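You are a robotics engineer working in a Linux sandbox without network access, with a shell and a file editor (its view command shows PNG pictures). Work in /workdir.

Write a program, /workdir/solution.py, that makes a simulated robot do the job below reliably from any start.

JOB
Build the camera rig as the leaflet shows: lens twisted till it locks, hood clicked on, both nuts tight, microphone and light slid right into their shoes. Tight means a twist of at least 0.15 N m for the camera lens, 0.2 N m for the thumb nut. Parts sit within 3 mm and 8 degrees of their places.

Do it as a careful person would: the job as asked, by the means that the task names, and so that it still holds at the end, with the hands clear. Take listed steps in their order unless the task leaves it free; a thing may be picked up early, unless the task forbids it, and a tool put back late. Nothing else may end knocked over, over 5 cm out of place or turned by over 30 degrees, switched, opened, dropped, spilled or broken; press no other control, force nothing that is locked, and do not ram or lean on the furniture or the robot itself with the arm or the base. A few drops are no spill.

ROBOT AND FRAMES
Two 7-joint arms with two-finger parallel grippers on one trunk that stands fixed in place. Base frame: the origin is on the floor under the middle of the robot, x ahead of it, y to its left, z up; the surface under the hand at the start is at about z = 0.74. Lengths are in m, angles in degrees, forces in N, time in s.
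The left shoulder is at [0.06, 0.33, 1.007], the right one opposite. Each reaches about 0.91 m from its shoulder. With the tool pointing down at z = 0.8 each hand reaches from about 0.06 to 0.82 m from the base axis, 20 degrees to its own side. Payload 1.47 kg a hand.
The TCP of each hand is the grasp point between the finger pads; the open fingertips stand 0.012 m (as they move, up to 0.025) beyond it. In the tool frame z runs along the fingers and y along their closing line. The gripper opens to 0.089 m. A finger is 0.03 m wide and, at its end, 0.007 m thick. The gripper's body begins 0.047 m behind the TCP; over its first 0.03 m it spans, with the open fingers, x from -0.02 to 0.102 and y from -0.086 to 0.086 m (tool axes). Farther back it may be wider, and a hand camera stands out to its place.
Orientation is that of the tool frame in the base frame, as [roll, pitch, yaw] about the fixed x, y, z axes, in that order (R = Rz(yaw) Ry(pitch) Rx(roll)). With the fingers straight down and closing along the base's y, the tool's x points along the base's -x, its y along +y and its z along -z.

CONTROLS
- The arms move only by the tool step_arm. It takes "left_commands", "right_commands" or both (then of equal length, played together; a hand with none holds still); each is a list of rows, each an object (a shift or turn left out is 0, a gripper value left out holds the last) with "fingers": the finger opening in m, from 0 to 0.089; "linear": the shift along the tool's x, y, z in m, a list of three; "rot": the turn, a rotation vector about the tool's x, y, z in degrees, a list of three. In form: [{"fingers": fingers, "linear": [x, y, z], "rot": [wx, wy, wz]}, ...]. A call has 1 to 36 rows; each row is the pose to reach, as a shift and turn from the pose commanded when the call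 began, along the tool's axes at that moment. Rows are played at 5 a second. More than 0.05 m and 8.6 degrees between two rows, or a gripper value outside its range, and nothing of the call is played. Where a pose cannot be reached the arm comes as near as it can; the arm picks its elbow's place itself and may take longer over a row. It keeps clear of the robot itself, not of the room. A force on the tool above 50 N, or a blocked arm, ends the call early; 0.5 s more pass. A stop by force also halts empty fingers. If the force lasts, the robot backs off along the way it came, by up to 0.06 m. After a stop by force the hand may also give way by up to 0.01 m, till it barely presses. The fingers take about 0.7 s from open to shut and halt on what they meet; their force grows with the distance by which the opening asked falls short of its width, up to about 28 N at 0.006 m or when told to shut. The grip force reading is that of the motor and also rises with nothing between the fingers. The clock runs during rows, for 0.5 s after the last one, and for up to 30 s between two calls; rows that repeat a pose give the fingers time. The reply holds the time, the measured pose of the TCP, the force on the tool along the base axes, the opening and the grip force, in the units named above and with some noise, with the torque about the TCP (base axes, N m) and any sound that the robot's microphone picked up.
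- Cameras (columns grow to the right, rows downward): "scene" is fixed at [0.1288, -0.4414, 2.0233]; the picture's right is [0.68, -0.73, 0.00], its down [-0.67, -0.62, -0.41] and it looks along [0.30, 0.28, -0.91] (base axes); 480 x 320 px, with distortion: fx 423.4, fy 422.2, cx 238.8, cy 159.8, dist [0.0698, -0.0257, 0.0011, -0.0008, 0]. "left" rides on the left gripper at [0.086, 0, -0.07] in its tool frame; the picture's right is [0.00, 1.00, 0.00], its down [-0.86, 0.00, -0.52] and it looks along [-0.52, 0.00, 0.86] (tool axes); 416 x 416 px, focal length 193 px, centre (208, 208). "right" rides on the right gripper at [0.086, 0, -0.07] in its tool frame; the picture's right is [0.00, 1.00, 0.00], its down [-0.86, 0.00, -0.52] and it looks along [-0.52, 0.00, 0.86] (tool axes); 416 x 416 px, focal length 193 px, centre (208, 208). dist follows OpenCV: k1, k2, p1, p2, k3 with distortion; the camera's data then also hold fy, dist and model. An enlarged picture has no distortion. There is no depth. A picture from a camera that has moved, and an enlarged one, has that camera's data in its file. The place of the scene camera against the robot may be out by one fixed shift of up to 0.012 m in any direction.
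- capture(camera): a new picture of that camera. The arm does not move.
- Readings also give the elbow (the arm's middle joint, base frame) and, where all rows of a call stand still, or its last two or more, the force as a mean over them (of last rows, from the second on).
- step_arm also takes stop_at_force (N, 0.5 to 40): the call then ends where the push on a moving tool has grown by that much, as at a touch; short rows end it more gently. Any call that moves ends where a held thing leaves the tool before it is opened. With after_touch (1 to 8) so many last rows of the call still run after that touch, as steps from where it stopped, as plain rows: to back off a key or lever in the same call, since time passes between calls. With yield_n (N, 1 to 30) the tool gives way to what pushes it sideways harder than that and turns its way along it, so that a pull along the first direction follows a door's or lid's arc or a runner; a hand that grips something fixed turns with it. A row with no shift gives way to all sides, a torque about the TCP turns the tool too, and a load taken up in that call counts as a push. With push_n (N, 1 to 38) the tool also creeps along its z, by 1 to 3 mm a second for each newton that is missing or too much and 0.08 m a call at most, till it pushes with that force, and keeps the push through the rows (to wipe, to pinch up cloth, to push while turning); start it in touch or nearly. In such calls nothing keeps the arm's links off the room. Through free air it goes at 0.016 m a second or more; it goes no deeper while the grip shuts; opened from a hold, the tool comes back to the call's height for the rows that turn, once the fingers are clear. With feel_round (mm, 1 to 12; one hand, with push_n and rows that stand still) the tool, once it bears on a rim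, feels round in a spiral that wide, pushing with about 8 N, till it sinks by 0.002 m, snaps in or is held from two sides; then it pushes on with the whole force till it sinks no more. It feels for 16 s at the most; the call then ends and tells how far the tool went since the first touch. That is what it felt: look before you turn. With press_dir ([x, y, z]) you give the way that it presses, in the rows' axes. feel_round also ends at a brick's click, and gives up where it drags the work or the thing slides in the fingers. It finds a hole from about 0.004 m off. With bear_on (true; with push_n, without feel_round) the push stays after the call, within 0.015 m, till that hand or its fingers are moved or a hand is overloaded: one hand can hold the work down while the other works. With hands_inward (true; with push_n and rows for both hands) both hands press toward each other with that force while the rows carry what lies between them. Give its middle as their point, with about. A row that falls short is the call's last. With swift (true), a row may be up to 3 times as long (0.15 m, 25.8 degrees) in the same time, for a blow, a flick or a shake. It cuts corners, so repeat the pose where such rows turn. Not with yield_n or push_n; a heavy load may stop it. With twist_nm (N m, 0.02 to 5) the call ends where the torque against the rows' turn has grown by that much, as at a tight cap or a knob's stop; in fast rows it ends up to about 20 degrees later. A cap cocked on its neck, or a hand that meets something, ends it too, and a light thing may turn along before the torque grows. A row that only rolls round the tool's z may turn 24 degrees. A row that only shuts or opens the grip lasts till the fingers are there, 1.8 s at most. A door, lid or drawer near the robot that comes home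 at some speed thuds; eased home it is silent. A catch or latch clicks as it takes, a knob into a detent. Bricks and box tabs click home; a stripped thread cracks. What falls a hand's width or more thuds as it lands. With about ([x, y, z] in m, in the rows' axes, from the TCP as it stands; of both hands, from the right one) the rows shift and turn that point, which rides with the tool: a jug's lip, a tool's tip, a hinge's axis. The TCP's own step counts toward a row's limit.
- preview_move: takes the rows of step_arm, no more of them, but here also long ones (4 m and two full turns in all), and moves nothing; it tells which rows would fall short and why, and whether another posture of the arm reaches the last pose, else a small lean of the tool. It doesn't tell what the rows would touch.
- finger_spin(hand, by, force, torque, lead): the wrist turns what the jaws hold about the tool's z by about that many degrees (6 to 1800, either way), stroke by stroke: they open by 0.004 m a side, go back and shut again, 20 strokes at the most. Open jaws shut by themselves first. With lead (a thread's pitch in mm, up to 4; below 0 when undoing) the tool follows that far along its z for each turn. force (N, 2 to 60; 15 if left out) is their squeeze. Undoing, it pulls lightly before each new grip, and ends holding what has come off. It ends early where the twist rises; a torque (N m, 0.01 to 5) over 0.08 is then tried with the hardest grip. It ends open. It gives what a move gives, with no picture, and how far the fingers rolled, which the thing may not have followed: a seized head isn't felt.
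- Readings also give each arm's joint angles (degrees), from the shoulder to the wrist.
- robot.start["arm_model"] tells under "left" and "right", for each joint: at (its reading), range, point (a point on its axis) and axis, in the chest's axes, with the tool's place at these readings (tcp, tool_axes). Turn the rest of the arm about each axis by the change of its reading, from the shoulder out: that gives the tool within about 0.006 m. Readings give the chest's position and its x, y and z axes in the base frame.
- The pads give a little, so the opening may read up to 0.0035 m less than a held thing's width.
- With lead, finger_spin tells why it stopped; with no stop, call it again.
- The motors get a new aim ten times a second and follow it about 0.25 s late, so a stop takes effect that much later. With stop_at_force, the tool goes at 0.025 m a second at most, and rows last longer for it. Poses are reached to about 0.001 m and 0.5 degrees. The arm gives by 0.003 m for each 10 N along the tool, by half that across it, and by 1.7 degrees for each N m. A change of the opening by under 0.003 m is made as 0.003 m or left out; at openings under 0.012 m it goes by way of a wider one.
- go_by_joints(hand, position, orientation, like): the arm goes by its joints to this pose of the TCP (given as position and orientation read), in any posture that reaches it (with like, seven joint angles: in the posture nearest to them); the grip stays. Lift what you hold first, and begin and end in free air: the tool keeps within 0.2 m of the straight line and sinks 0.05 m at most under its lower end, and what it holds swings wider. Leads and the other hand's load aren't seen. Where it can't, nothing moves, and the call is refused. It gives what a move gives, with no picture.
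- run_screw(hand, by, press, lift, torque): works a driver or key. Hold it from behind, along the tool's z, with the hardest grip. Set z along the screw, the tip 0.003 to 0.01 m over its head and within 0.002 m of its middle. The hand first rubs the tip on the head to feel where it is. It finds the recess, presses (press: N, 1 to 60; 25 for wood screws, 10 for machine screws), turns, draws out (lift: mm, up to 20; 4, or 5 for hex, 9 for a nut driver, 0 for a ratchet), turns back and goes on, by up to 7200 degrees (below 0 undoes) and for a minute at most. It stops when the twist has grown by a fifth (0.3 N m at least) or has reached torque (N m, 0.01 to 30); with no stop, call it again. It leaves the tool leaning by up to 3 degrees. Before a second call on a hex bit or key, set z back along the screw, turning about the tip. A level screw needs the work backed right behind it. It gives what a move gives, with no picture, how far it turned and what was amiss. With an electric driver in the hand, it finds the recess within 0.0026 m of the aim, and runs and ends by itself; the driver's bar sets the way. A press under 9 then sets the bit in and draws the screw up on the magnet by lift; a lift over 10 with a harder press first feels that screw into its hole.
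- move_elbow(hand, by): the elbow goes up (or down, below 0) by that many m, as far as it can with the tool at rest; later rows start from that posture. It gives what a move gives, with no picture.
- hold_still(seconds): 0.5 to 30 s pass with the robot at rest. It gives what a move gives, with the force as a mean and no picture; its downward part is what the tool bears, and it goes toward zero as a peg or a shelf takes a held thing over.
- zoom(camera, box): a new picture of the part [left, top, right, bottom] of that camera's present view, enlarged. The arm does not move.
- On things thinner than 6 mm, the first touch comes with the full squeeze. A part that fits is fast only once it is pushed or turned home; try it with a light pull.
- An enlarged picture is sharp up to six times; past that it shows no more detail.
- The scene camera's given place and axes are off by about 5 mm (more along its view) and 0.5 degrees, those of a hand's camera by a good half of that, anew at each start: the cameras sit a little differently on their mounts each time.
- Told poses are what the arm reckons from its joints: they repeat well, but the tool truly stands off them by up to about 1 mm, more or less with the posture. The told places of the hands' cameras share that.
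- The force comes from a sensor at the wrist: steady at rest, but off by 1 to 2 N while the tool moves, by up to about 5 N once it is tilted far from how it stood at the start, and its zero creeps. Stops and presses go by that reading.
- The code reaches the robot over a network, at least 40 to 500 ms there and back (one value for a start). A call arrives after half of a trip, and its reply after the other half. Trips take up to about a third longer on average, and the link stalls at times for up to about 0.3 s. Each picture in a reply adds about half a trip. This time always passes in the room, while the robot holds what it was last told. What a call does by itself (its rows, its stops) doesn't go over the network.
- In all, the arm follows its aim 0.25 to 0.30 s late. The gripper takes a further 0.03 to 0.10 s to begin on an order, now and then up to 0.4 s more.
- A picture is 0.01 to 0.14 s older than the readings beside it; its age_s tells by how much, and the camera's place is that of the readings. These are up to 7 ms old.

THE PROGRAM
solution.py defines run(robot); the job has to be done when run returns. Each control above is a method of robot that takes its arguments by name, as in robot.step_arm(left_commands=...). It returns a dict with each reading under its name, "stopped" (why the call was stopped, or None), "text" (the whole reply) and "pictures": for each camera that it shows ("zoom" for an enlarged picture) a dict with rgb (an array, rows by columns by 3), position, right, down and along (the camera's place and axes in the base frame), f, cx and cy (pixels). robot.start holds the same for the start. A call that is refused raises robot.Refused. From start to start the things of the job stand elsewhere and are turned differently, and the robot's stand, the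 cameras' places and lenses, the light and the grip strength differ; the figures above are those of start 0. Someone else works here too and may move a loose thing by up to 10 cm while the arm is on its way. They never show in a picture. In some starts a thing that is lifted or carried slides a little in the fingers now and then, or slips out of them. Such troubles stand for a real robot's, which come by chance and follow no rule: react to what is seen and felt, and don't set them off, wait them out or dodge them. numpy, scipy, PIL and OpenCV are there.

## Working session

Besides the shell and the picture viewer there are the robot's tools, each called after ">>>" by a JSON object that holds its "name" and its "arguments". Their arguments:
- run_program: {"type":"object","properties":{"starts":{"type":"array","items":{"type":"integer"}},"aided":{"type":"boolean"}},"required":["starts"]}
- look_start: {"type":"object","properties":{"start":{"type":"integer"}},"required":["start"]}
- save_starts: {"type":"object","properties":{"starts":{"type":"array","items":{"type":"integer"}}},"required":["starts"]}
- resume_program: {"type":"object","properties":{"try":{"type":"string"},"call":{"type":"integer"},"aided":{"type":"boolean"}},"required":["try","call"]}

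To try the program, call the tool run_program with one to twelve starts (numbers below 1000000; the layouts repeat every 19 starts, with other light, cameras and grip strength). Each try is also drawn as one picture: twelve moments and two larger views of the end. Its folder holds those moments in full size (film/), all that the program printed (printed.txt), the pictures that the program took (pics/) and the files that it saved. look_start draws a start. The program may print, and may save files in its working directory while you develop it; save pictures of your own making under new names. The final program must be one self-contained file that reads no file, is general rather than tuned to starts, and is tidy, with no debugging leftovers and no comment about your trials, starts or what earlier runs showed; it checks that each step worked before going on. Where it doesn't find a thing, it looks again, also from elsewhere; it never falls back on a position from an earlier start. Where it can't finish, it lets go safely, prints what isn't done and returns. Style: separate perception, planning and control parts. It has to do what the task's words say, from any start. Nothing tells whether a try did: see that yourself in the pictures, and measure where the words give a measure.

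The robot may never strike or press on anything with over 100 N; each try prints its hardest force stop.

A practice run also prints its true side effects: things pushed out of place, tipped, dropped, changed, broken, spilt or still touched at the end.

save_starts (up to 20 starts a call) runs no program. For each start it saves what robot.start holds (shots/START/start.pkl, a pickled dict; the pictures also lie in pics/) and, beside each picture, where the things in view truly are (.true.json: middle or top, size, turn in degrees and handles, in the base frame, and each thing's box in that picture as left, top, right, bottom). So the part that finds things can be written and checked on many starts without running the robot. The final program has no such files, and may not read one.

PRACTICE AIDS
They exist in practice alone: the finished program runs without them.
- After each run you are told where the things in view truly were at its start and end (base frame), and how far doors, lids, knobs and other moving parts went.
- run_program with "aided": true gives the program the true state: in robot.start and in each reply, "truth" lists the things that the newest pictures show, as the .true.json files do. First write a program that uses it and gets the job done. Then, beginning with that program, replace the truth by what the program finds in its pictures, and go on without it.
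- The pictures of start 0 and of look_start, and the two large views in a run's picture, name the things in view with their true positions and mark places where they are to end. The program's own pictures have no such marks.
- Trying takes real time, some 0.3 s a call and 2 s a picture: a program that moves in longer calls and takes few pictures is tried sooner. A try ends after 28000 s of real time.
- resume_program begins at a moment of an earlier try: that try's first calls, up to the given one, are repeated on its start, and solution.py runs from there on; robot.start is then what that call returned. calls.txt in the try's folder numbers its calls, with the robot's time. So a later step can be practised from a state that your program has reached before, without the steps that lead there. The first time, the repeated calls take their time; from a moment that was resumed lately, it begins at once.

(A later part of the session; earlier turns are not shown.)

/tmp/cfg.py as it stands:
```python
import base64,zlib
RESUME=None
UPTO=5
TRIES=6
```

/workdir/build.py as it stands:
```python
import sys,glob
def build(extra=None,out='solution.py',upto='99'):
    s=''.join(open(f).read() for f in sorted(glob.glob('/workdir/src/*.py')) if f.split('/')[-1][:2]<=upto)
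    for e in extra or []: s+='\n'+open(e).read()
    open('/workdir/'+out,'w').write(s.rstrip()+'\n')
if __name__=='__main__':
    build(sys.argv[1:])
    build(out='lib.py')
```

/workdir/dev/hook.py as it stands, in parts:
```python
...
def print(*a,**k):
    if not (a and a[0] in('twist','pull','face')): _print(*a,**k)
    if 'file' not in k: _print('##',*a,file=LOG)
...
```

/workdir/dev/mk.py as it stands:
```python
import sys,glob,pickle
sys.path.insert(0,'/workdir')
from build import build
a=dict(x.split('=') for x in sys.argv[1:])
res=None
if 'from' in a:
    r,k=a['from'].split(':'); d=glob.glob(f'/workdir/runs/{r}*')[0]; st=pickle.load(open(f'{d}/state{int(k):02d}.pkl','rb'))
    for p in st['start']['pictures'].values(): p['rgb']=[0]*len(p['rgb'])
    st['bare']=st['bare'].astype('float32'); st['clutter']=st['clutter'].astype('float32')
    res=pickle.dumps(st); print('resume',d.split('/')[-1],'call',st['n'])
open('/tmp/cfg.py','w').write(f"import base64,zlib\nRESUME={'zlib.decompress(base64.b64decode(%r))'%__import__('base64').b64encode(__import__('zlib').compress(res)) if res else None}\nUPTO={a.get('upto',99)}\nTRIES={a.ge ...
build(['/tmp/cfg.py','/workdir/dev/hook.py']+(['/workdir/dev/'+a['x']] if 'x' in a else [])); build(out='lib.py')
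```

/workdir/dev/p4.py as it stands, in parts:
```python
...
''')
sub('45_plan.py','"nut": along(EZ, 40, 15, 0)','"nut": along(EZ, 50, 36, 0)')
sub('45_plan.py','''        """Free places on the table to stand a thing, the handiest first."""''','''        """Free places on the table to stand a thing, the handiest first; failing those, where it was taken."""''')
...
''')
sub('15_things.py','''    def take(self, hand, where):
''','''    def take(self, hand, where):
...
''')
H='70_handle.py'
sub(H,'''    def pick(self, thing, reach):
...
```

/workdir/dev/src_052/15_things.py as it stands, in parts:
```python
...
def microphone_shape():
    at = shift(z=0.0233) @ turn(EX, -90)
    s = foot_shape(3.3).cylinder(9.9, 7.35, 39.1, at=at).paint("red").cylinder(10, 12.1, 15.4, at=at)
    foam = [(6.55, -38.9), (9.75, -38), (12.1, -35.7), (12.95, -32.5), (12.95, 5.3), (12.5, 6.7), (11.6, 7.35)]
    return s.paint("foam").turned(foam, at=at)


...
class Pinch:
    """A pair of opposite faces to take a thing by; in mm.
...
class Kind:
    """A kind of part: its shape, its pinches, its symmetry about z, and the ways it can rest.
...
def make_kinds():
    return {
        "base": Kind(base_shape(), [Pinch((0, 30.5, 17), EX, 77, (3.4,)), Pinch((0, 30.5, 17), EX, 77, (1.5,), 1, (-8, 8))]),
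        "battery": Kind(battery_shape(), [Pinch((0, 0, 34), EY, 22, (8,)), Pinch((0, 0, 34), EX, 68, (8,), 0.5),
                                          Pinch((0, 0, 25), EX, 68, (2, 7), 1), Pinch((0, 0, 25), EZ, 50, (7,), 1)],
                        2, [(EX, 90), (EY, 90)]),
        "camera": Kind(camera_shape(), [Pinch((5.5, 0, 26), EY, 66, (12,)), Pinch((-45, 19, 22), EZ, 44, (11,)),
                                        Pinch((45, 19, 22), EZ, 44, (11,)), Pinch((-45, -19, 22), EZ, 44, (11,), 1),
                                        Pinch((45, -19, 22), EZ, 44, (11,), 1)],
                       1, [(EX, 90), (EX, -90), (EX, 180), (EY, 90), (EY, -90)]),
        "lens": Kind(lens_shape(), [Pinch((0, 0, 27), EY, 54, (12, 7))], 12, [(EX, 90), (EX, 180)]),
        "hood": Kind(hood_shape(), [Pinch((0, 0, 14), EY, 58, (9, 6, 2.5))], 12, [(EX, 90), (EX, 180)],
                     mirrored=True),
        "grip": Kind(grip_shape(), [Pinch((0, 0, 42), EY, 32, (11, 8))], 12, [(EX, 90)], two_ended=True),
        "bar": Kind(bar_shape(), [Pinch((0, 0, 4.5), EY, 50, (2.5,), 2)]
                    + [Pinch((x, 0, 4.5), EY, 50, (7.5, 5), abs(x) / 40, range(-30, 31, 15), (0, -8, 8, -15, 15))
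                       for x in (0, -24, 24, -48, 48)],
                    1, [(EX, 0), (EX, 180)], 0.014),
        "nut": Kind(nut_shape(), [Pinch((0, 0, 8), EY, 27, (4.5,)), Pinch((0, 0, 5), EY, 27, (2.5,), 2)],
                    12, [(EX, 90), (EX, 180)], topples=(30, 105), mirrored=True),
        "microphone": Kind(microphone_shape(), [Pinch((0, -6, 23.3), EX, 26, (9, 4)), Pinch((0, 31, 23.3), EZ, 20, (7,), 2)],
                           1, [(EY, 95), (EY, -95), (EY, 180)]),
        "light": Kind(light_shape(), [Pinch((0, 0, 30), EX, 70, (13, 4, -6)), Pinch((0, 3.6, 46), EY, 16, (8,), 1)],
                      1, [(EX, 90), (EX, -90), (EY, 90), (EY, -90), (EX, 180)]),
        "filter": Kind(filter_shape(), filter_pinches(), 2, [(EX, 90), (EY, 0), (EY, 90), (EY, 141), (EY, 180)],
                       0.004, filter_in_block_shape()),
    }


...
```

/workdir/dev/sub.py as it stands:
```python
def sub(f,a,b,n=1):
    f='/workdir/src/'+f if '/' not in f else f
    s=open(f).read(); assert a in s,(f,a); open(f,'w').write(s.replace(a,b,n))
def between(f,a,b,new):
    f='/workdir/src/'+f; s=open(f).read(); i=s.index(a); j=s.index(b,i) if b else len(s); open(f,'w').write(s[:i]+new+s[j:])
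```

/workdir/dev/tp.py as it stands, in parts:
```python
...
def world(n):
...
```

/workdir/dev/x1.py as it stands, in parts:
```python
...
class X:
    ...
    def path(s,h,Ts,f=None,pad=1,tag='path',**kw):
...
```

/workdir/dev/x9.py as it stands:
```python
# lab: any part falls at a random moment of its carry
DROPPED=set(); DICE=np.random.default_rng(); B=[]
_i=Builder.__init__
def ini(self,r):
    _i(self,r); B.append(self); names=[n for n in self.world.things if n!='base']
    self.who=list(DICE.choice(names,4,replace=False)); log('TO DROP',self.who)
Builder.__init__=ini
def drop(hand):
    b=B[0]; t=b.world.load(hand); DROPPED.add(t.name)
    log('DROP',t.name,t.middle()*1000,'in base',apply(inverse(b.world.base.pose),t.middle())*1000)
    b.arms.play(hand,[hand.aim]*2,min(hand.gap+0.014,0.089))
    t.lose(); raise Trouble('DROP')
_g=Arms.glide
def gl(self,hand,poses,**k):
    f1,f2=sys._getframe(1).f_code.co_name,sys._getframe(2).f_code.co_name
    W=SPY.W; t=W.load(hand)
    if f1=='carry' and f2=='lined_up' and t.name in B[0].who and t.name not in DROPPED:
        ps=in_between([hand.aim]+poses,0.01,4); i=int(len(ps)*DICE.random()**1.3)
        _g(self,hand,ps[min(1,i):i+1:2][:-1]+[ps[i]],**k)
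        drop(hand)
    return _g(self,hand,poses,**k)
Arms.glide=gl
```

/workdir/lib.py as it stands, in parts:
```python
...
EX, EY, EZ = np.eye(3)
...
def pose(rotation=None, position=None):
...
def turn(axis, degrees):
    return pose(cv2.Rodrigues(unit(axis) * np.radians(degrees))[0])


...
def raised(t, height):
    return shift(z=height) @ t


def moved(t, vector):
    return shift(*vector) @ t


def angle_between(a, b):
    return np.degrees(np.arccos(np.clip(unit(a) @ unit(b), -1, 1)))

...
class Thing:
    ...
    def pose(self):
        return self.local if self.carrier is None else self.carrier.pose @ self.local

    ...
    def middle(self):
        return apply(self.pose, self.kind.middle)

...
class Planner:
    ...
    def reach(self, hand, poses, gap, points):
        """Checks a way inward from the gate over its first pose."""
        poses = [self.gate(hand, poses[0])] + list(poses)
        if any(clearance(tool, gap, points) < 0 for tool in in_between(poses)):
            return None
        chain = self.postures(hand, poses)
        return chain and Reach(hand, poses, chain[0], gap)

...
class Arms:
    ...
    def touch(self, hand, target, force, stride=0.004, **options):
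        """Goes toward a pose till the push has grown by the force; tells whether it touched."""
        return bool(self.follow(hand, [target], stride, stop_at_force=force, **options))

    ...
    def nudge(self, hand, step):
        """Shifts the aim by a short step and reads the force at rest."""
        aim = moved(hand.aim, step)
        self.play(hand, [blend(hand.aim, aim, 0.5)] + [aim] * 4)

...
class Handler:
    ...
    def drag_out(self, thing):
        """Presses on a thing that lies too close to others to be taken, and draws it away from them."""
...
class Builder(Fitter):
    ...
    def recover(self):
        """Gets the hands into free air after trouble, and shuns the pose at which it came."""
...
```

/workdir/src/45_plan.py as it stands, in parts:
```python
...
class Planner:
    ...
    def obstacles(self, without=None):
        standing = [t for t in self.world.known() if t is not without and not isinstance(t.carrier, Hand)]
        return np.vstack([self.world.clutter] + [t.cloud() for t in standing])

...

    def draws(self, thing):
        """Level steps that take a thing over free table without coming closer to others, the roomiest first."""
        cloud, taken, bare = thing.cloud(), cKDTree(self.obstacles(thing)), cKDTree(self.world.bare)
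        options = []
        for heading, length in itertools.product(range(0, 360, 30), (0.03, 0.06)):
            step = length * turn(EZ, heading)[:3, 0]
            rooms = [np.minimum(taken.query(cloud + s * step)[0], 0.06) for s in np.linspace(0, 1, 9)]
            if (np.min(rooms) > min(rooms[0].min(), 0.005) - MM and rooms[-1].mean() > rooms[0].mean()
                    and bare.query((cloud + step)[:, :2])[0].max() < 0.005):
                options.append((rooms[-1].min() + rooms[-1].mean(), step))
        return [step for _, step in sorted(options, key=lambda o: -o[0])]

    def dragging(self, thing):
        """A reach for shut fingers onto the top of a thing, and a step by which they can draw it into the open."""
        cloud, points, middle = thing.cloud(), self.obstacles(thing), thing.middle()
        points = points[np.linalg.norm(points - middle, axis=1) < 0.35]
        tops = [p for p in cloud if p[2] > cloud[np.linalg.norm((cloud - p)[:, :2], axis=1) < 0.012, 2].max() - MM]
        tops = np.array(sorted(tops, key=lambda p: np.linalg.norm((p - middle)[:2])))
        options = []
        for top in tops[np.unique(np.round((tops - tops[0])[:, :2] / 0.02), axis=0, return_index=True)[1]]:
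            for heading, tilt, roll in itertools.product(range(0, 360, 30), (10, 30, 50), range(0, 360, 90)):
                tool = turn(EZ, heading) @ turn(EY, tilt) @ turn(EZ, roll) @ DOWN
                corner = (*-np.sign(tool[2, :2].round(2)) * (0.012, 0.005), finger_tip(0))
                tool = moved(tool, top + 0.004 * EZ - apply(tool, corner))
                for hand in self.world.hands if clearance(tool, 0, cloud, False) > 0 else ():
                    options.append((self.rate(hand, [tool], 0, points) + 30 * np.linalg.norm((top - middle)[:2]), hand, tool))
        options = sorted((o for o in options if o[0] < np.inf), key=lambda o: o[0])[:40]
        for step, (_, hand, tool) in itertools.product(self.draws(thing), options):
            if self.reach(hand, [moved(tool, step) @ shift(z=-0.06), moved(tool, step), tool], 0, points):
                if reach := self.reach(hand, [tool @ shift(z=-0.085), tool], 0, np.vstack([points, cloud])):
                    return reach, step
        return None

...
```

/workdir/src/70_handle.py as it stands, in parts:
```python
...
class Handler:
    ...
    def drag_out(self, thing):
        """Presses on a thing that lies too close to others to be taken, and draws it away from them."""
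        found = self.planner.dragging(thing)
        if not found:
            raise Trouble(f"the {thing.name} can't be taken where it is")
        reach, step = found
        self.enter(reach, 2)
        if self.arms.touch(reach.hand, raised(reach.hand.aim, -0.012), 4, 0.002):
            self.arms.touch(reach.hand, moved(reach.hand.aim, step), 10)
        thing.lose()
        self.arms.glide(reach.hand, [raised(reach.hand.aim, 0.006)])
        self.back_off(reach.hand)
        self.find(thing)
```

```bash
sleep 45; tail -12 /tmp/a.txt; cd /workdir; cat > dev/x11.py <<'E'
# lab: drag parts where they lie
def extra(b):
    W=b.world
    for n in ('left nut','microphone','light','bar','camera','battery','hood'):
        t=W.things[n]; a=t.middle(); _d=b.planner.dragging; st=[]
        def d(t): r=_d(t); st.append(r); return r
        b.planner.dragging=d
        try:
            b.drag_out(t); print(n,'step',st[0][1]*1000,'tilt %.0f'%angle_between(st[0][0].poses[-1][:3,2],-EZ),'moved',(t.middle()-a)*1000,'up %.2f'%t.pose[2,2])
        except Trouble as e: print(n,e); b.recover()
        b.planner.dragging=_d
E
python3 dev/mk.py upto=0 x=x11.py
```

```text
3 bar - > D 10 22s
5 bar - > D 10 20s
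7 bar - > D 10 28s
9 bar - > - 10 27s
11 bar - > D 10 21s
13 bar h > D 10 26s
15 right nut - > D 10 5s
17 right nut - > S 10 3s
19 right nut - none 14 5s
21 right nut - none 16 5s
23 right nut h > S 50 8s
25 right nut - > D 10 7s
```

>>> {"name": "run_program", "arguments": {"starts": [123,125], "aided": true}}

```text
start 123: the program ran to its end; ended at 278 s after 125 calls; force stops 0; side effects: none; picture: runs/056_start123/film.png
truly, at the start (base frame, m): rig base middle [0.618, -0.232, 0.793], turned 88.0 degrees; video camera middle [0.449, -0.096, 0.765], turned -11.0 degrees; battery pack middle [0.4, -0.431, 0.765], turned 20.0 degrees; top bar middle [0.731, -0.151, 0.762], turned -90.0 degrees; wooden grip middle [0.662, -0.042, 0.777], turned -57.0 degrees; wooden grip middle [0.422, -0.018, 0.777], turned 97.0 degrees; shotgun microphone middle [0.36, 0.028, 0.758], turned -158.0 degrees; video light middle [0.552, -0.407, 0.77], turned 165.0 degrees; amber filter middle [0.635, -0.474, 0.774], turned -81.0 degrees; camera lens middle [0.452, -0.267, 0.764], turned 10.0 degrees; lens hood middle [0.372, -0.316, 0.751], turned 10.0 degrees; thumb nut middle [0.559, -0.011, 0.747], turned -56.0 degrees; thumb nut middle [0.482, 0.054, 0.747], turned 65.0 degrees; large sail middle [0.455, -0.558, 0.784], turned -90.0 degrees
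truly, at the end (base frame, m): rig base middle [0.618, -0.232, 0.793], turned 88.0 degrees; video camera middle [0.443, -0.123, 0.765], turned -6.0 degrees; battery pack middle [0.4, -0.431, 0.765], turned 20.0 degrees; top bar middle [0.731, -0.098, 0.762], turned -90.0 degrees; wooden grip middle [0.662, -0.042, 0.777], turned -57.0 degrees; wooden grip middle [0.422, -0.018, 0.777], turned 97.0 degrees; shotgun microphone middle [0.36, 0.028, 0.758], turned -158.0 degrees; video light middle [0.552, -0.406, 0.77], turned 165.0 degrees; amber filter middle [0.635, -0.474, 0.774], turned -81.0 degrees; camera lens middle [0.452, -0.267, 0.764], turned 10.0 degrees; lens hood middle [0.372, -0.317, 0.751], turned 9.0 degrees; thumb nut middle [0.559, -0.011, 0.747], turned -56.0 degrees; thumb nut middle [0.482, 0.054, 0.747], turned 65.0 degrees; large sail middle [0.455, -0.558, 0.784], turned -90.0 degrees; large sail middle [0.455, -0.613, 0.784], turned -90.0 degrees; sail stand middle [0.455, -0.615, 0.775], turned -90.0 degrees
left nut the left nut can't be taken where it is
microphone the microphone can't be taken where it is
light step [-30.   -51.96   0.  ] tilt 10 moved [-0.15 -0.09  0.  ] up 1.00
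bar step [ 0. 60.  0.] tilt 10 moved [-0.23 52.21  0.16] up 1.00
camera step [ -0. -30.   0.] tilt 10 moved [ -6.38 -27.08  -0.72] up 1.00
battery the battery can't be taken where it is
hood step [ -0. -30.   0.] tilt 10 moved [ 0.68 -1.07 -1.4 ] up 1.00
real 204 cpu 84

start 125: the program ran to its end; ended at 341 s after 160 calls; force stops 0; side effects: none; picture: runs/056_start125/film.png
truly, at the start (base frame, m): rig base middle [0.678, -0.219, 0.793], turned -91.0 degrees; video camera middle [0.477, -0.108, 0.765], turned -77.0 degrees; battery pack middle [0.778, -0.425, 0.765], turned -21.0 degrees; top bar middle [0.785, -0.213, 0.762], turned -95.0 degrees; wooden grip middle [0.572, -0.131, 0.777], turned -20.0 degrees; wooden grip middle [0.55, -0.23, 0.777], turned 12.0 degrees; shotgun microphone middle [0.455, 0.014, 0.758], turned 138.0 degrees; video light middle [0.48, -0.419, 0.77], turned -148.0 degrees; amber filter middle [0.688, -0.458, 0.774], turned -126.0 degrees; camera lens middle [0.449, -0.231, 0.764], turned 115.0 degrees; lens hood middle [0.492, -0.334, 0.751], turned 168.0 degrees; thumb nut middle [0.69, 0.017, 0.747], turned -115.0 degrees; thumb nut middle [0.627, 0.012, 0.747], turned 86.0 degrees; large sail middle [0.505, -0.558, 0.784], turned -90.0 degrees; large sail middle [0.505, -0.613, 0.784], turned -90.0 degrees; filter block middle [0.688, -0.458, 0.749], turned -126.0 degrees
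truly, at the end (base frame, m): rig base middle [0.678, -0.219, 0.793], turned -91.0 degrees; video camera middle [0.477, -0.108, 0.765], turned -77.0 degrees; battery pack middle [0.779, -0.426, 0.765], turned -21.0 degrees; top bar middle [0.786, -0.223, 0.762], turned -95.0 degrees; wooden grip middle [0.572, -0.131, 0.777], turned -20.0 degrees; wooden grip middle [0.55, -0.23, 0.777], turned 12.0 degrees; shotgun microphone middle [0.455, 0.016, 0.758], turned 138.0 degrees; video light middle [0.481, -0.419, 0.77], turned -148.0 degrees; amber filter middle [0.688, -0.458, 0.774], turned -126.0 degrees; camera lens middle [0.449, -0.231, 0.764], turned 115.0 degrees; lens hood middle [0.488, -0.334, 0.751], turned 168.0 degrees; thumb nut middle [0.69, 0.017, 0.747], turned -115.0 degrees; thumb nut middle [0.626, 0.014, 0.747], turned 85.0 degrees; large sail middle [0.505, -0.558, 0.784], turned -90.0 degrees; large sail middle [0.505, -0.613, 0.784], turned -90.0 degrees; large sail middle [0.505, -0.668, 0.784], turned -90.0 degrees
left nut step [-30.    51.96   0.  ] tilt 10 moved [-1.49  2.46  0.23] up 1.00
microphone step [ 0. 30.  0.] tilt 10 moved [0.09 2.43 0.1 ] up 1.00
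light step [-51.96 -30.     0.  ] tilt 10 moved [ 1.26 -1.62  0.42] up 1.00
bar step [ -0. -30.   0.] tilt 10 moved [ 0.35 -9.6   0.44] up 1.00
camera the camera can't be taken where it is
battery step [ -0. -60.   0.] tilt 10 moved [ 0.88 -0.34 -0.14] up 1.00
hood step [-60.   0.   0.] tilt 10 moved [-3.71  0.27 -0.9 ] up 1.00
real 231 cpu 87
```

```bash
cd /workdir; for r in 056_start123 056_start125; do grep -a -E "drag_out|^##" runs/$r/log.txt | grep -a -v -E "go_by|>enter>travel|find>|park|back_off" | cut -c1-230; done; cat /tmp/a.txt | tail -10
```

```text
## left nut the left nut can't be taken where it is
## microphone the microphone can't be taken where it is
50 t104 drag_out>enter>glide    r [ 549.4 -408.1  827.7] F[ 0.1 -0.2 -0.1] g0.0  
51 t106 extra>drag_out>touch  {'stop_at_force': 4}  r [ 550.2 -408.3  824.6] F[ 0.1 -0.1  0.3] g0.0 stopped in row 5 (right hand): changed by as much as was asked 
52 t110 extra>drag_out>touch  {'stop_at_force': 10}  r [ 519.5 -460.2  824.5] F[0. 0. 0.] g0.0  
53 t111 extra>drag_out>glide    r [ 519.2 -460.   830.5] F[-0.1  0.2 -0.1] g0.0  
## light step [-30.   -51.96   0.  ] tilt 10 moved [-0.15 -0.09  0.  ] up 1.00
68 t153 drag_out>enter>glide    r [ 728.6 -143.6  792.4] F[ 0.4 -0.1 -0.1] g0.0  
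69 t154 extra>drag_out>touch  {'stop_at_force': 4}  r [ 728.4 -143.6  789.7] F[ 0.  -0.1  0.5] g0.0 stopped in row 5 (right hand): changed by as much as was asked 
70 t158 extra>drag_out>touch  {'stop_at_force': 10}  r [729.  -83.4 789.4] F[ 0.4 -0.2 -0.3] g0.0  
71 t160 extra>drag_out>glide    r [727.9 -84.  794.7] F[ 0.2 -0.4 -0.3] g0.0  
## bar step [ 0. 60.  0.] tilt 10 moved [-0.23 52.21  0.16] up 1.00
89 t209 drag_out>enter>glide    l [447.5 -99.  813.6] F[ 0.   0.  -0.2] g0.0  
90 t210 extra>drag_out>touch  {'stop_at_force': 4}  l [447.9 -99.2 808.6] F[0.1 0.  0.1] g0.0 stopped in row 6 (left hand): changed by as much as was asked 
91 t213 extra>drag_out>touch  {'stop_at_force': 10}  l [ 447.5 -129.1  809.3] F[0.  0.7 0.2] g0.0  
92 t214 extra>drag_out>glide    l [ 448.  -129.2  814.9] F[ 0.1 -0.1 -0.2] g0.0  
## camera step [ -0. -30.   0.] tilt 10 moved [ -6.38 -27.08  -0.72] up 1.00
## battery the battery can't be taken where it is
109 t256 drag_out>enter>glide    l [ 384.3 -304.9  792.1] F[ 0.1 -0.3 -0.2] g0.0  
110 t258 extra>drag_out>touch  {'stop_at_force': 4}  l [ 384.8 -305.6  788.6] F[ 0.1 -0.2  0.4] g0.0 stopped in row 6 (left hand): changed by as much as was asked 
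111 t260 extra>drag_out>touch  {'stop_at_force': 10}  l [ 384.1 -334.6  788.3] F[ 0.1 -0.2 -0.1] g0.0  
112 t261 extra>drag_out>glide    l [ 384.4 -334.8  794.7] F[ 0.1 -0.2  0. ] g0.0  
## hood step [ -0. -30.   0.] tilt 10 moved [ 0.68 -1.07 -1.4 ] up 1.00
## real 204 cpu 84
50 t107 drag_out>enter>glide    r [628.   14.4 782.2] F[-0.4  0.5 -0.5] g0.0  
51 t108 extra>drag_out>touch  {'stop_at_force': 4}  r [628.6  14.4 778.7] F[0.2 0.3 0.1] g0.0 stopped in row 6 (right hand): changed by as much as was asked 
52 t113 extra>drag_out>touch  {'stop_at_force': 10}  r [597.4  66.  778.7] F[-0.1  0.1  0.1] g0.0  
53 t114 extra>drag_out>glide    r [597.9  66.  785. ] F[-0.1  0.4  0. ] g0.0  
## left nut step [-30.    51.96   0.  ] tilt 10 moved [-1.49  2.46  0.23] up 1.00
70 t146 drag_out>enter>glide    r [454.9  13.2 804.2] F[-0.4  0.2  0.2] g0.0  
71 t148 extra>drag_out>touch  {'stop_at_force': 4}  r [455.6  13.8 801. ] F[0.1 0.1 0. ] g0.0 stopped in row 5 (right hand): changed by as much as was asked 
72 t151 extra>drag_out>touch  {'stop_at_force': 10}  r [454.4  43.2 801.4] F[-0.2  0.1 -0.4] g0.0  
73 t152 extra>drag_out>glide    r [454.6  43.3 806.8] F[ 0.   0.4 -0.1] g0.0  
## microphone step [ 0. 30.  0.] tilt 10 moved [0.09 2.43 0.1 ] up 1.00
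90 t188 drag_out>enter>glide    r [ 479.3 -420.1  828.3] F[-0.2  0.1  0.1] g0.0  
91 t190 extra>drag_out>touch  {'stop_at_force': 4}  r [ 479.5 -420.2  824.9] F[-0.4  0.2  0.4] g0.0 stopped in row 5 (right hand): changed by as much as was asked 
92 t193 extra>drag_out>touch  {'stop_at_force': 10}  r [ 427.1 -450.9  824.6] F[0.  0.2 0. ] g0.0  
93 t194 extra>drag_out>glide    r [ 427.7 -450.9  830.8] F[-0.1  0.6 -0.1] g0.0  
## light step [-51.96 -30.     0.  ] tilt 10 moved [ 1.26 -1.62  0.42] up 1.00
108 t236 drag_out>enter>glide    r [ 784.5 -212.6  791.7] F[-0.2 -0.1 -0.2] g0.0  
109 t238 extra>drag_out>touch  {'stop_at_force': 4}  r [ 785.  -212.6  787.9] F[-0.1  0.2  0.5] g0.0 stopped in row 5 (right hand): changed by as much as was asked 
110 t241 extra>drag_out>touch  {'stop_at_force': 10}  r [ 784.4 -243.1  787.7] F[0.2 1.4 0.1] g0.0  
111 t242 extra>drag_out>glide    r [ 783.8 -243.2  793.7] F[-0.1  0.3 -0.2] g0.0  
## bar step [ -0. -30.   0.] tilt 10 moved [ 0.35 -9.6   0.44] up 1.00
## camera the camera can't be taken where it is
126 t281 drag_out>enter>glide    r [ 777.9 -422.7  818.3] F[0.3 0.5 0.1] g0.0  
127 t283 extra>drag_out>touch  {'stop_at_force': 4}  r [ 778.9 -423.   814.7] F[-0.4  0.4  0.8] g0.0 stopped in row 6 (right hand): changed by as much as was asked 
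128 t287 extra>drag_out>touch  {'stop_at_force': 10}  r [ 778.4 -482.8  814.3] F[-0.2  0.2 -0.1] g0.0  
129 t288 extra>drag_out>glide    r [ 778.4 -482.6  820.6] F[ 0.   0.  -0.2] g0.0  
## battery step [ -0. -60.   0.] tilt 10 moved [ 0.88 -0.34 -0.14] up 1.00
144 t316 drag_out>enter>glide    r [ 509.9 -349.8  789.8] F[0.1 0.6 0.2] g0.0  
145 t318 extra>drag_out>touch  {'stop_at_force': 4}  r [ 510.6 -350.   786.5] F[0.  0.4 0.3] g0.0 stopped in row 5 (right hand): changed by as much as was asked 
146 t322 extra>drag_out>touch  {'stop_at_force': 10}  r [ 450.  -350.7  786.4] F[-0.4  0.6 -0.4] g0.0  
147 t323 extra>drag_out>glide    r [ 449.5 -350.9  792.1] F[-0.1  0.6 -0.1] g0.0  
## hood step [-60.   0.   0.] tilt 10 moved [-3.71  0.27 -0.9 ] up 1.00
## real 231 cpu 87
21 right nut - none 16 5s
23 right nut h > S 50 8s
25 right nut - > D 10 7s
27 right nut - none 15 6s
29 right nut - > S 10 6s
31 microphone - > D 10 7s
33 microphone - > D 10 7s
35 light - > - 10 5s
37 light h > D 10 21s
39 filter - > D 30 19s
```

```bash
cd /workdir; python3 - <<'E'
import sys; sys.path.insert(0,'dev')
from sub import *
sub('70_handle.py','''            self.arms.touch(reach.hand, moved(reach.hand.aim, step), 10)
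''','''            self.arms.nudge(reach.hand, -0.002 * EZ)
            self.arms.touch(reach.hand, moved(reach.hand.aim, step), 10)
''')
sub('70_handle.py','raised(reach.hand.aim, 0.006)','raised(reach.hand.aim, 0.008)')
E
sed -i "s/'left nut','microphone','light','bar','camera','battery','hood'/'left nut','right nut','microphone','light','bar','battery','hood'/" dev/x11.py; python3 dev/mk.py upto=0 x=x11.py
```

```text
(no output)
```

>>> {"name": "run_program", "arguments": {"starts": [125], "aided": true}}

```text
start 125: the program ran to its end; ended at 383 s after 188 calls; force stops 0; side effects: none; picture: runs/057_start125/film.png
truly, at the start (base frame, m): rig base middle [0.678, -0.219, 0.793], turned -91.0 degrees; video camera middle [0.477, -0.108, 0.765], turned -77.0 degrees; battery pack middle [0.778, -0.425, 0.765], turned -21.0 degrees; top bar middle [0.785, -0.213, 0.762], turned -95.0 degrees; wooden grip middle [0.572, -0.131, 0.777], turned -20.0 degrees; wooden grip middle [0.55, -0.23, 0.777], turned 12.0 degrees; shotgun microphone middle [0.455, 0.014, 0.758], turned 138.0 degrees; video light middle [0.48, -0.419, 0.77], turned -148.0 degrees; amber filter middle [0.688, -0.458, 0.774], turned -126.0 degrees; camera lens middle [0.449, -0.231, 0.764], turned 115.0 degrees; lens hood middle [0.492, -0.334, 0.751], turned 168.0 degrees; thumb nut middle [0.69, 0.017, 0.747], turned -115.0 degrees; thumb nut middle [0.627, 0.012, 0.747], turned 86.0 degrees; large sail middle [0.505, -0.558, 0.784], turned -90.0 degrees; large sail middle [0.505, -0.613, 0.784], turned -90.0 degrees; filter block middle [0.688, -0.458, 0.749], turned -126.0 degrees
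truly, at the end (base frame, m): rig base middle [0.678, -0.219, 0.793], turned -91.0 degrees; video camera middle [0.477, -0.108, 0.765], turned -77.0 degrees; battery pack middle [0.778, -0.485, 0.765], turned -21.0 degrees; top bar middle [0.786, -0.231, 0.762], turned -95.0 degrees; wooden grip middle [0.572, -0.131, 0.777], turned -20.0 degrees; wooden grip middle [0.55, -0.23, 0.777], turned 12.0 degrees; shotgun microphone middle [0.456, 0.043, 0.758], turned 138.0 degrees; video light middle [0.454, -0.436, 0.771], turned -148.0 degrees; amber filter middle [0.688, -0.458, 0.774], turned -126.0 degrees; camera lens middle [0.449, -0.231, 0.764], turned 115.0 degrees; lens hood middle [0.5, -0.336, 0.751], turned 168.0 degrees; thumb nut middle [0.708, 0.018, 0.747], turned -114.0 degrees; thumb nut middle [0.627, 0.057, 0.747], turned 86.0 degrees; large sail middle [0.505, -0.558, 0.784], turned -90.0 degrees; large sail middle [0.505, -0.613, 0.784], turned -90.0 degrees; large sail middle [0.505, -0.668, 0.784], turned -90.0 degrees
left nut step [30.  0.  0.] tilt 10 moved [18.06  1.42  0.16] up 1.00
right nut step [ 0. 60.  0.] tilt 10 moved [-0.16 45.71  0.26] up 1.00
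microphone step [ 0. 30.  0.] tilt 10 moved [-0.09 29.09 -0.01] up 1.00
light step [-51.96 -30.     0.  ] tilt 10 moved [-26.5  -17.07   0.37] up 0.90
bar step [ -0. -30.   0.] tilt 10 moved [  1.23 -17.34   0.43] up 1.00
battery step [ -0. -60.   0.] tilt 10 moved [  0.01 -58.64  -0.08] up 1.00
hood step [30.  0.  0.] tilt 10 moved [ 7.66 -1.15 -0.83] up 1.00
real 239 cpu 92
```

```bash
cd /workdir; for r in 057_start125; do grep -a -E "drag_out>(touch|nudge)|^##" runs/$r/log.txt | cut -c1-200; done
```

```text
51 t98 extra>drag_out>touch  {'stop_at_force': 4}  r [692.3  19.2 778.9] F[-0.4 -0.4  0.7] g0.0 stopped in row 6 (right hand): changed by as much as was asked 
52 t100 extra>drag_out>nudge    r [692.6  19.4 778.8] F[-1.49 -0.76  3.1 ] g0.0  
53 t102 extra>drag_out>touch  {'stop_at_force': 10}  r [721.7  19.6 778.8] F[-2.1  0.   4.4] g0.0  
## left nut step [30.  0.  0.] tilt 10 moved [18.06  1.42  0.16] up 1.00
73 t144 extra>drag_out>touch  {'stop_at_force': 4}  l [628.2  12.8 778.6] F[-0.4  0.9  0.7] g0.0 stopped in row 5 (left hand): changed by as much as was asked 
74 t145 extra>drag_out>nudge    l [628.   12.8 778.6] F[-0.67  0.71  3.2 ] g0.0  
75 t149 extra>drag_out>touch  {'stop_at_force': 10}  l [628.2  72.6 778.4] F[ 0.4 -1.4  4.2] g0.0  
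## right nut step [ 0. 60.  0.] tilt 10 moved [-0.16 45.71  0.26] up 1.00
93 t183 extra>drag_out>touch  {'stop_at_force': 4}  r [454.9  13.3 801.2] F[-0.1  0.1  0.2] g0.0 stopped in row 5 (right hand): changed by as much as was asked 
94 t185 extra>drag_out>nudge    r [455.1  13.5 801.2] F[-0.94 -0.12  3.87] g0.0  
95 t188 extra>drag_out>touch  {'stop_at_force': 10}  r [455.5  43.8 801. ] F[-0.3 -0.3  3.9] g0.0  
## microphone step [ 0. 30.  0.] tilt 10 moved [-0.09 29.09 -0.01] up 1.00
114 t227 extra>drag_out>touch  {'stop_at_force': 4}  r [ 479.3 -421.   824.6] F[-0.1  0.3  0.1] g0.0 stopped in row 4 (right hand): changed by as much as was asked 
115 t228 extra>drag_out>nudge    r [ 479.3 -420.8  824.5] F[-1.09  0.65  4.19] g0.0  
116 t231 extra>drag_out>touch  {'stop_at_force': 10}  r [ 445.1 -441.2  825.9] F[-0.3  0.4 -0.2] g0.0 stopped in row 12 (right hand): changed by as much as was asked 
## light step [-51.96 -30.     0.  ] tilt 10 moved [-26.5  -17.07   0.37] up 0.90
134 t289 extra>drag_out>touch  {'stop_at_force': 4}  r [ 784.3 -213.   787.8] F[ 0.1 -0.2  0. ] g0.0 stopped in row 6 (right hand): changed by as much as was asked 
135 t291 extra>drag_out>nudge    r [ 784.5 -212.9  787.8] F[-1.21 -0.23  2.58] g0.0  
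136 t293 extra>drag_out>touch  {'stop_at_force': 10}  r [ 784.4 -243.8  787.7] F[0.2 1.  3.4] g0.0  
## bar step [ -0. -30.   0.] tilt 10 moved [  1.23 -17.34   0.43] up 1.00
153 t324 extra>drag_out>touch  {'stop_at_force': 4}  r [ 778.2 -423.1  814.8] F[-0.1  0.   0.5] g0.0 stopped in row 6 (right hand): changed by as much as was asked 
154 t325 extra>drag_out>nudge    r [ 778.4 -423.1  814.8] F[-0.93  0.31  2.9 ] g0.0  
155 t329 extra>drag_out>touch  {'stop_at_force': 10}  r [ 778.2 -483.3  814.7] F[-0.3  0.4  3.5] g0.0  
## battery step [ -0. -60.   0.] tilt 10 moved [  0.01 -58.64  -0.08] up 1.00
172 t361 extra>drag_out>touch  {'stop_at_force': 4}  r [ 510.  -350.4  786.6] F[-0.3  0.3  0.5] g0.0 stopped in row 4 (right hand): changed by as much as was asked 
173 t362 extra>drag_out>nudge    r [ 510.3 -350.5  786.4] F[-1.51  0.22  4.35] g0.0  
174 t365 extra>drag_out>touch  {'stop_at_force': 10}  r [ 539.  -350.8  784.9] F[ 0.2  0.4 -0.1] g0.0  
## hood step [30.  0.  0.] tilt 10 moved [ 7.66 -1.15 -0.83] up 1.00
## real 239 cpu 92
```

```bash
cd /workdir; python3 - <<'E'
import sys; sys.path.insert(0,'dev')
from sub import *
between('45_plan.py','    def draws(self','    def dragging(self','''    def draws(self, thing):
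        """Level steps that take a thing away from the others without running into any, the roomiest first."""
        cloud, taken, bare = thing.cloud() + 0.004 * EZ, cKDTree(self.obstacles(thing)), cKDTree(self.world.bare)
        options = []
        for heading, length in itertools.product(range(0, 360, 30), (0.03, 0.06)):
            step = length * turn(EZ, heading)[:3, 0]
            rooms = np.array([np.minimum(taken.query(cloud + s * step)[0], 0.1) for s in np.linspace(0, 1, 13)])
            touching = np.sum(rooms < 0.003, axis=1)
            if (touching.max() < 1.3 * touching[0] + 3 and rooms[-1].mean() > rooms[0].mean()
                    and bare.query((cloud + step)[:, :2])[0].max() < 0.005):
                options.append((rooms[-1].min() + rooms[-1].mean(), step))
        return [step for _, step in sorted(options, key=lambda o: -o[0])]

''')
sub('15_things.py','''        "microphone": Kind(microphone_shape(), [Pinch((0, -6, 23.3), EX, 26, (9, 4)), Pinch((0, 31, 23.3), EZ, 20, (7,), 2)],
''','''        "microphone": Kind(microphone_shape(), [Pinch((0, -6, 23.3), EX, 26, (9, 4)), Pinch((0, 31, 23.3), EZ, 20, (7,), 2),
                                                Pinch((0, -25, 23.3), EZ, 26, (7,), 3)],
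''')
sub('15_things.py','''Pinch((0, 3.6, 46), EY, 16, (8,), 1)],
''','''Pinch((0, 3.6, 46), EY, 16, (8,), 1),
                                      Pinch((-30, 0, 35), EY, 23.5, (8,), 4), Pinch((30, 0, 35), EY, 23.5, (8,), 4)],
''')
E
python3 build.py; cd dev; (timeout 300 python3 dg.py '[-3,-2,-1,14,17,20,26]' m2 > /tmp/a.txt 2>&1 &); timeout 300 python3 dg.py 'range(30,44)' m; cat /tmp/a.txt
```

```text
30 microphone S 2s
31 microphone S 2s
32 microphone S 2s
33 microphone S 2s
34 light D 2s
35 light D 2s
36 light D 2s
37 light h > D 10 17s
38 light D 2s
39 filter - > D 30 17s
40 filter - > D 10 16s
41 filter - > D 10 16s
42 left grip - > D 10 2s
43 left grip - > B 10 5s
-3 microphone - > D 10 6s
-2 right nut - > D 30 5s
-1 bar - > D 30 37s
14 right nut - > D 10 7s
17 right nut - > S 10 4s
20 right nut - > S 10 6s
26 right nut - > S 30 5s
```

```bash
cd /workdir; sed -e "s/names=\[n for n in self.world.things if n!='base'\]/names=['left grip','bar','left nut','right nut','microphone','light','filter']/" -e "s/DICE.random()\*\*1.3/DICE.uniform(0.3,0.95)/" dev/x9.py > dev/x12.py; python3 dev/mk.py x=x12.py tries=7
```

```text
(no output)
```

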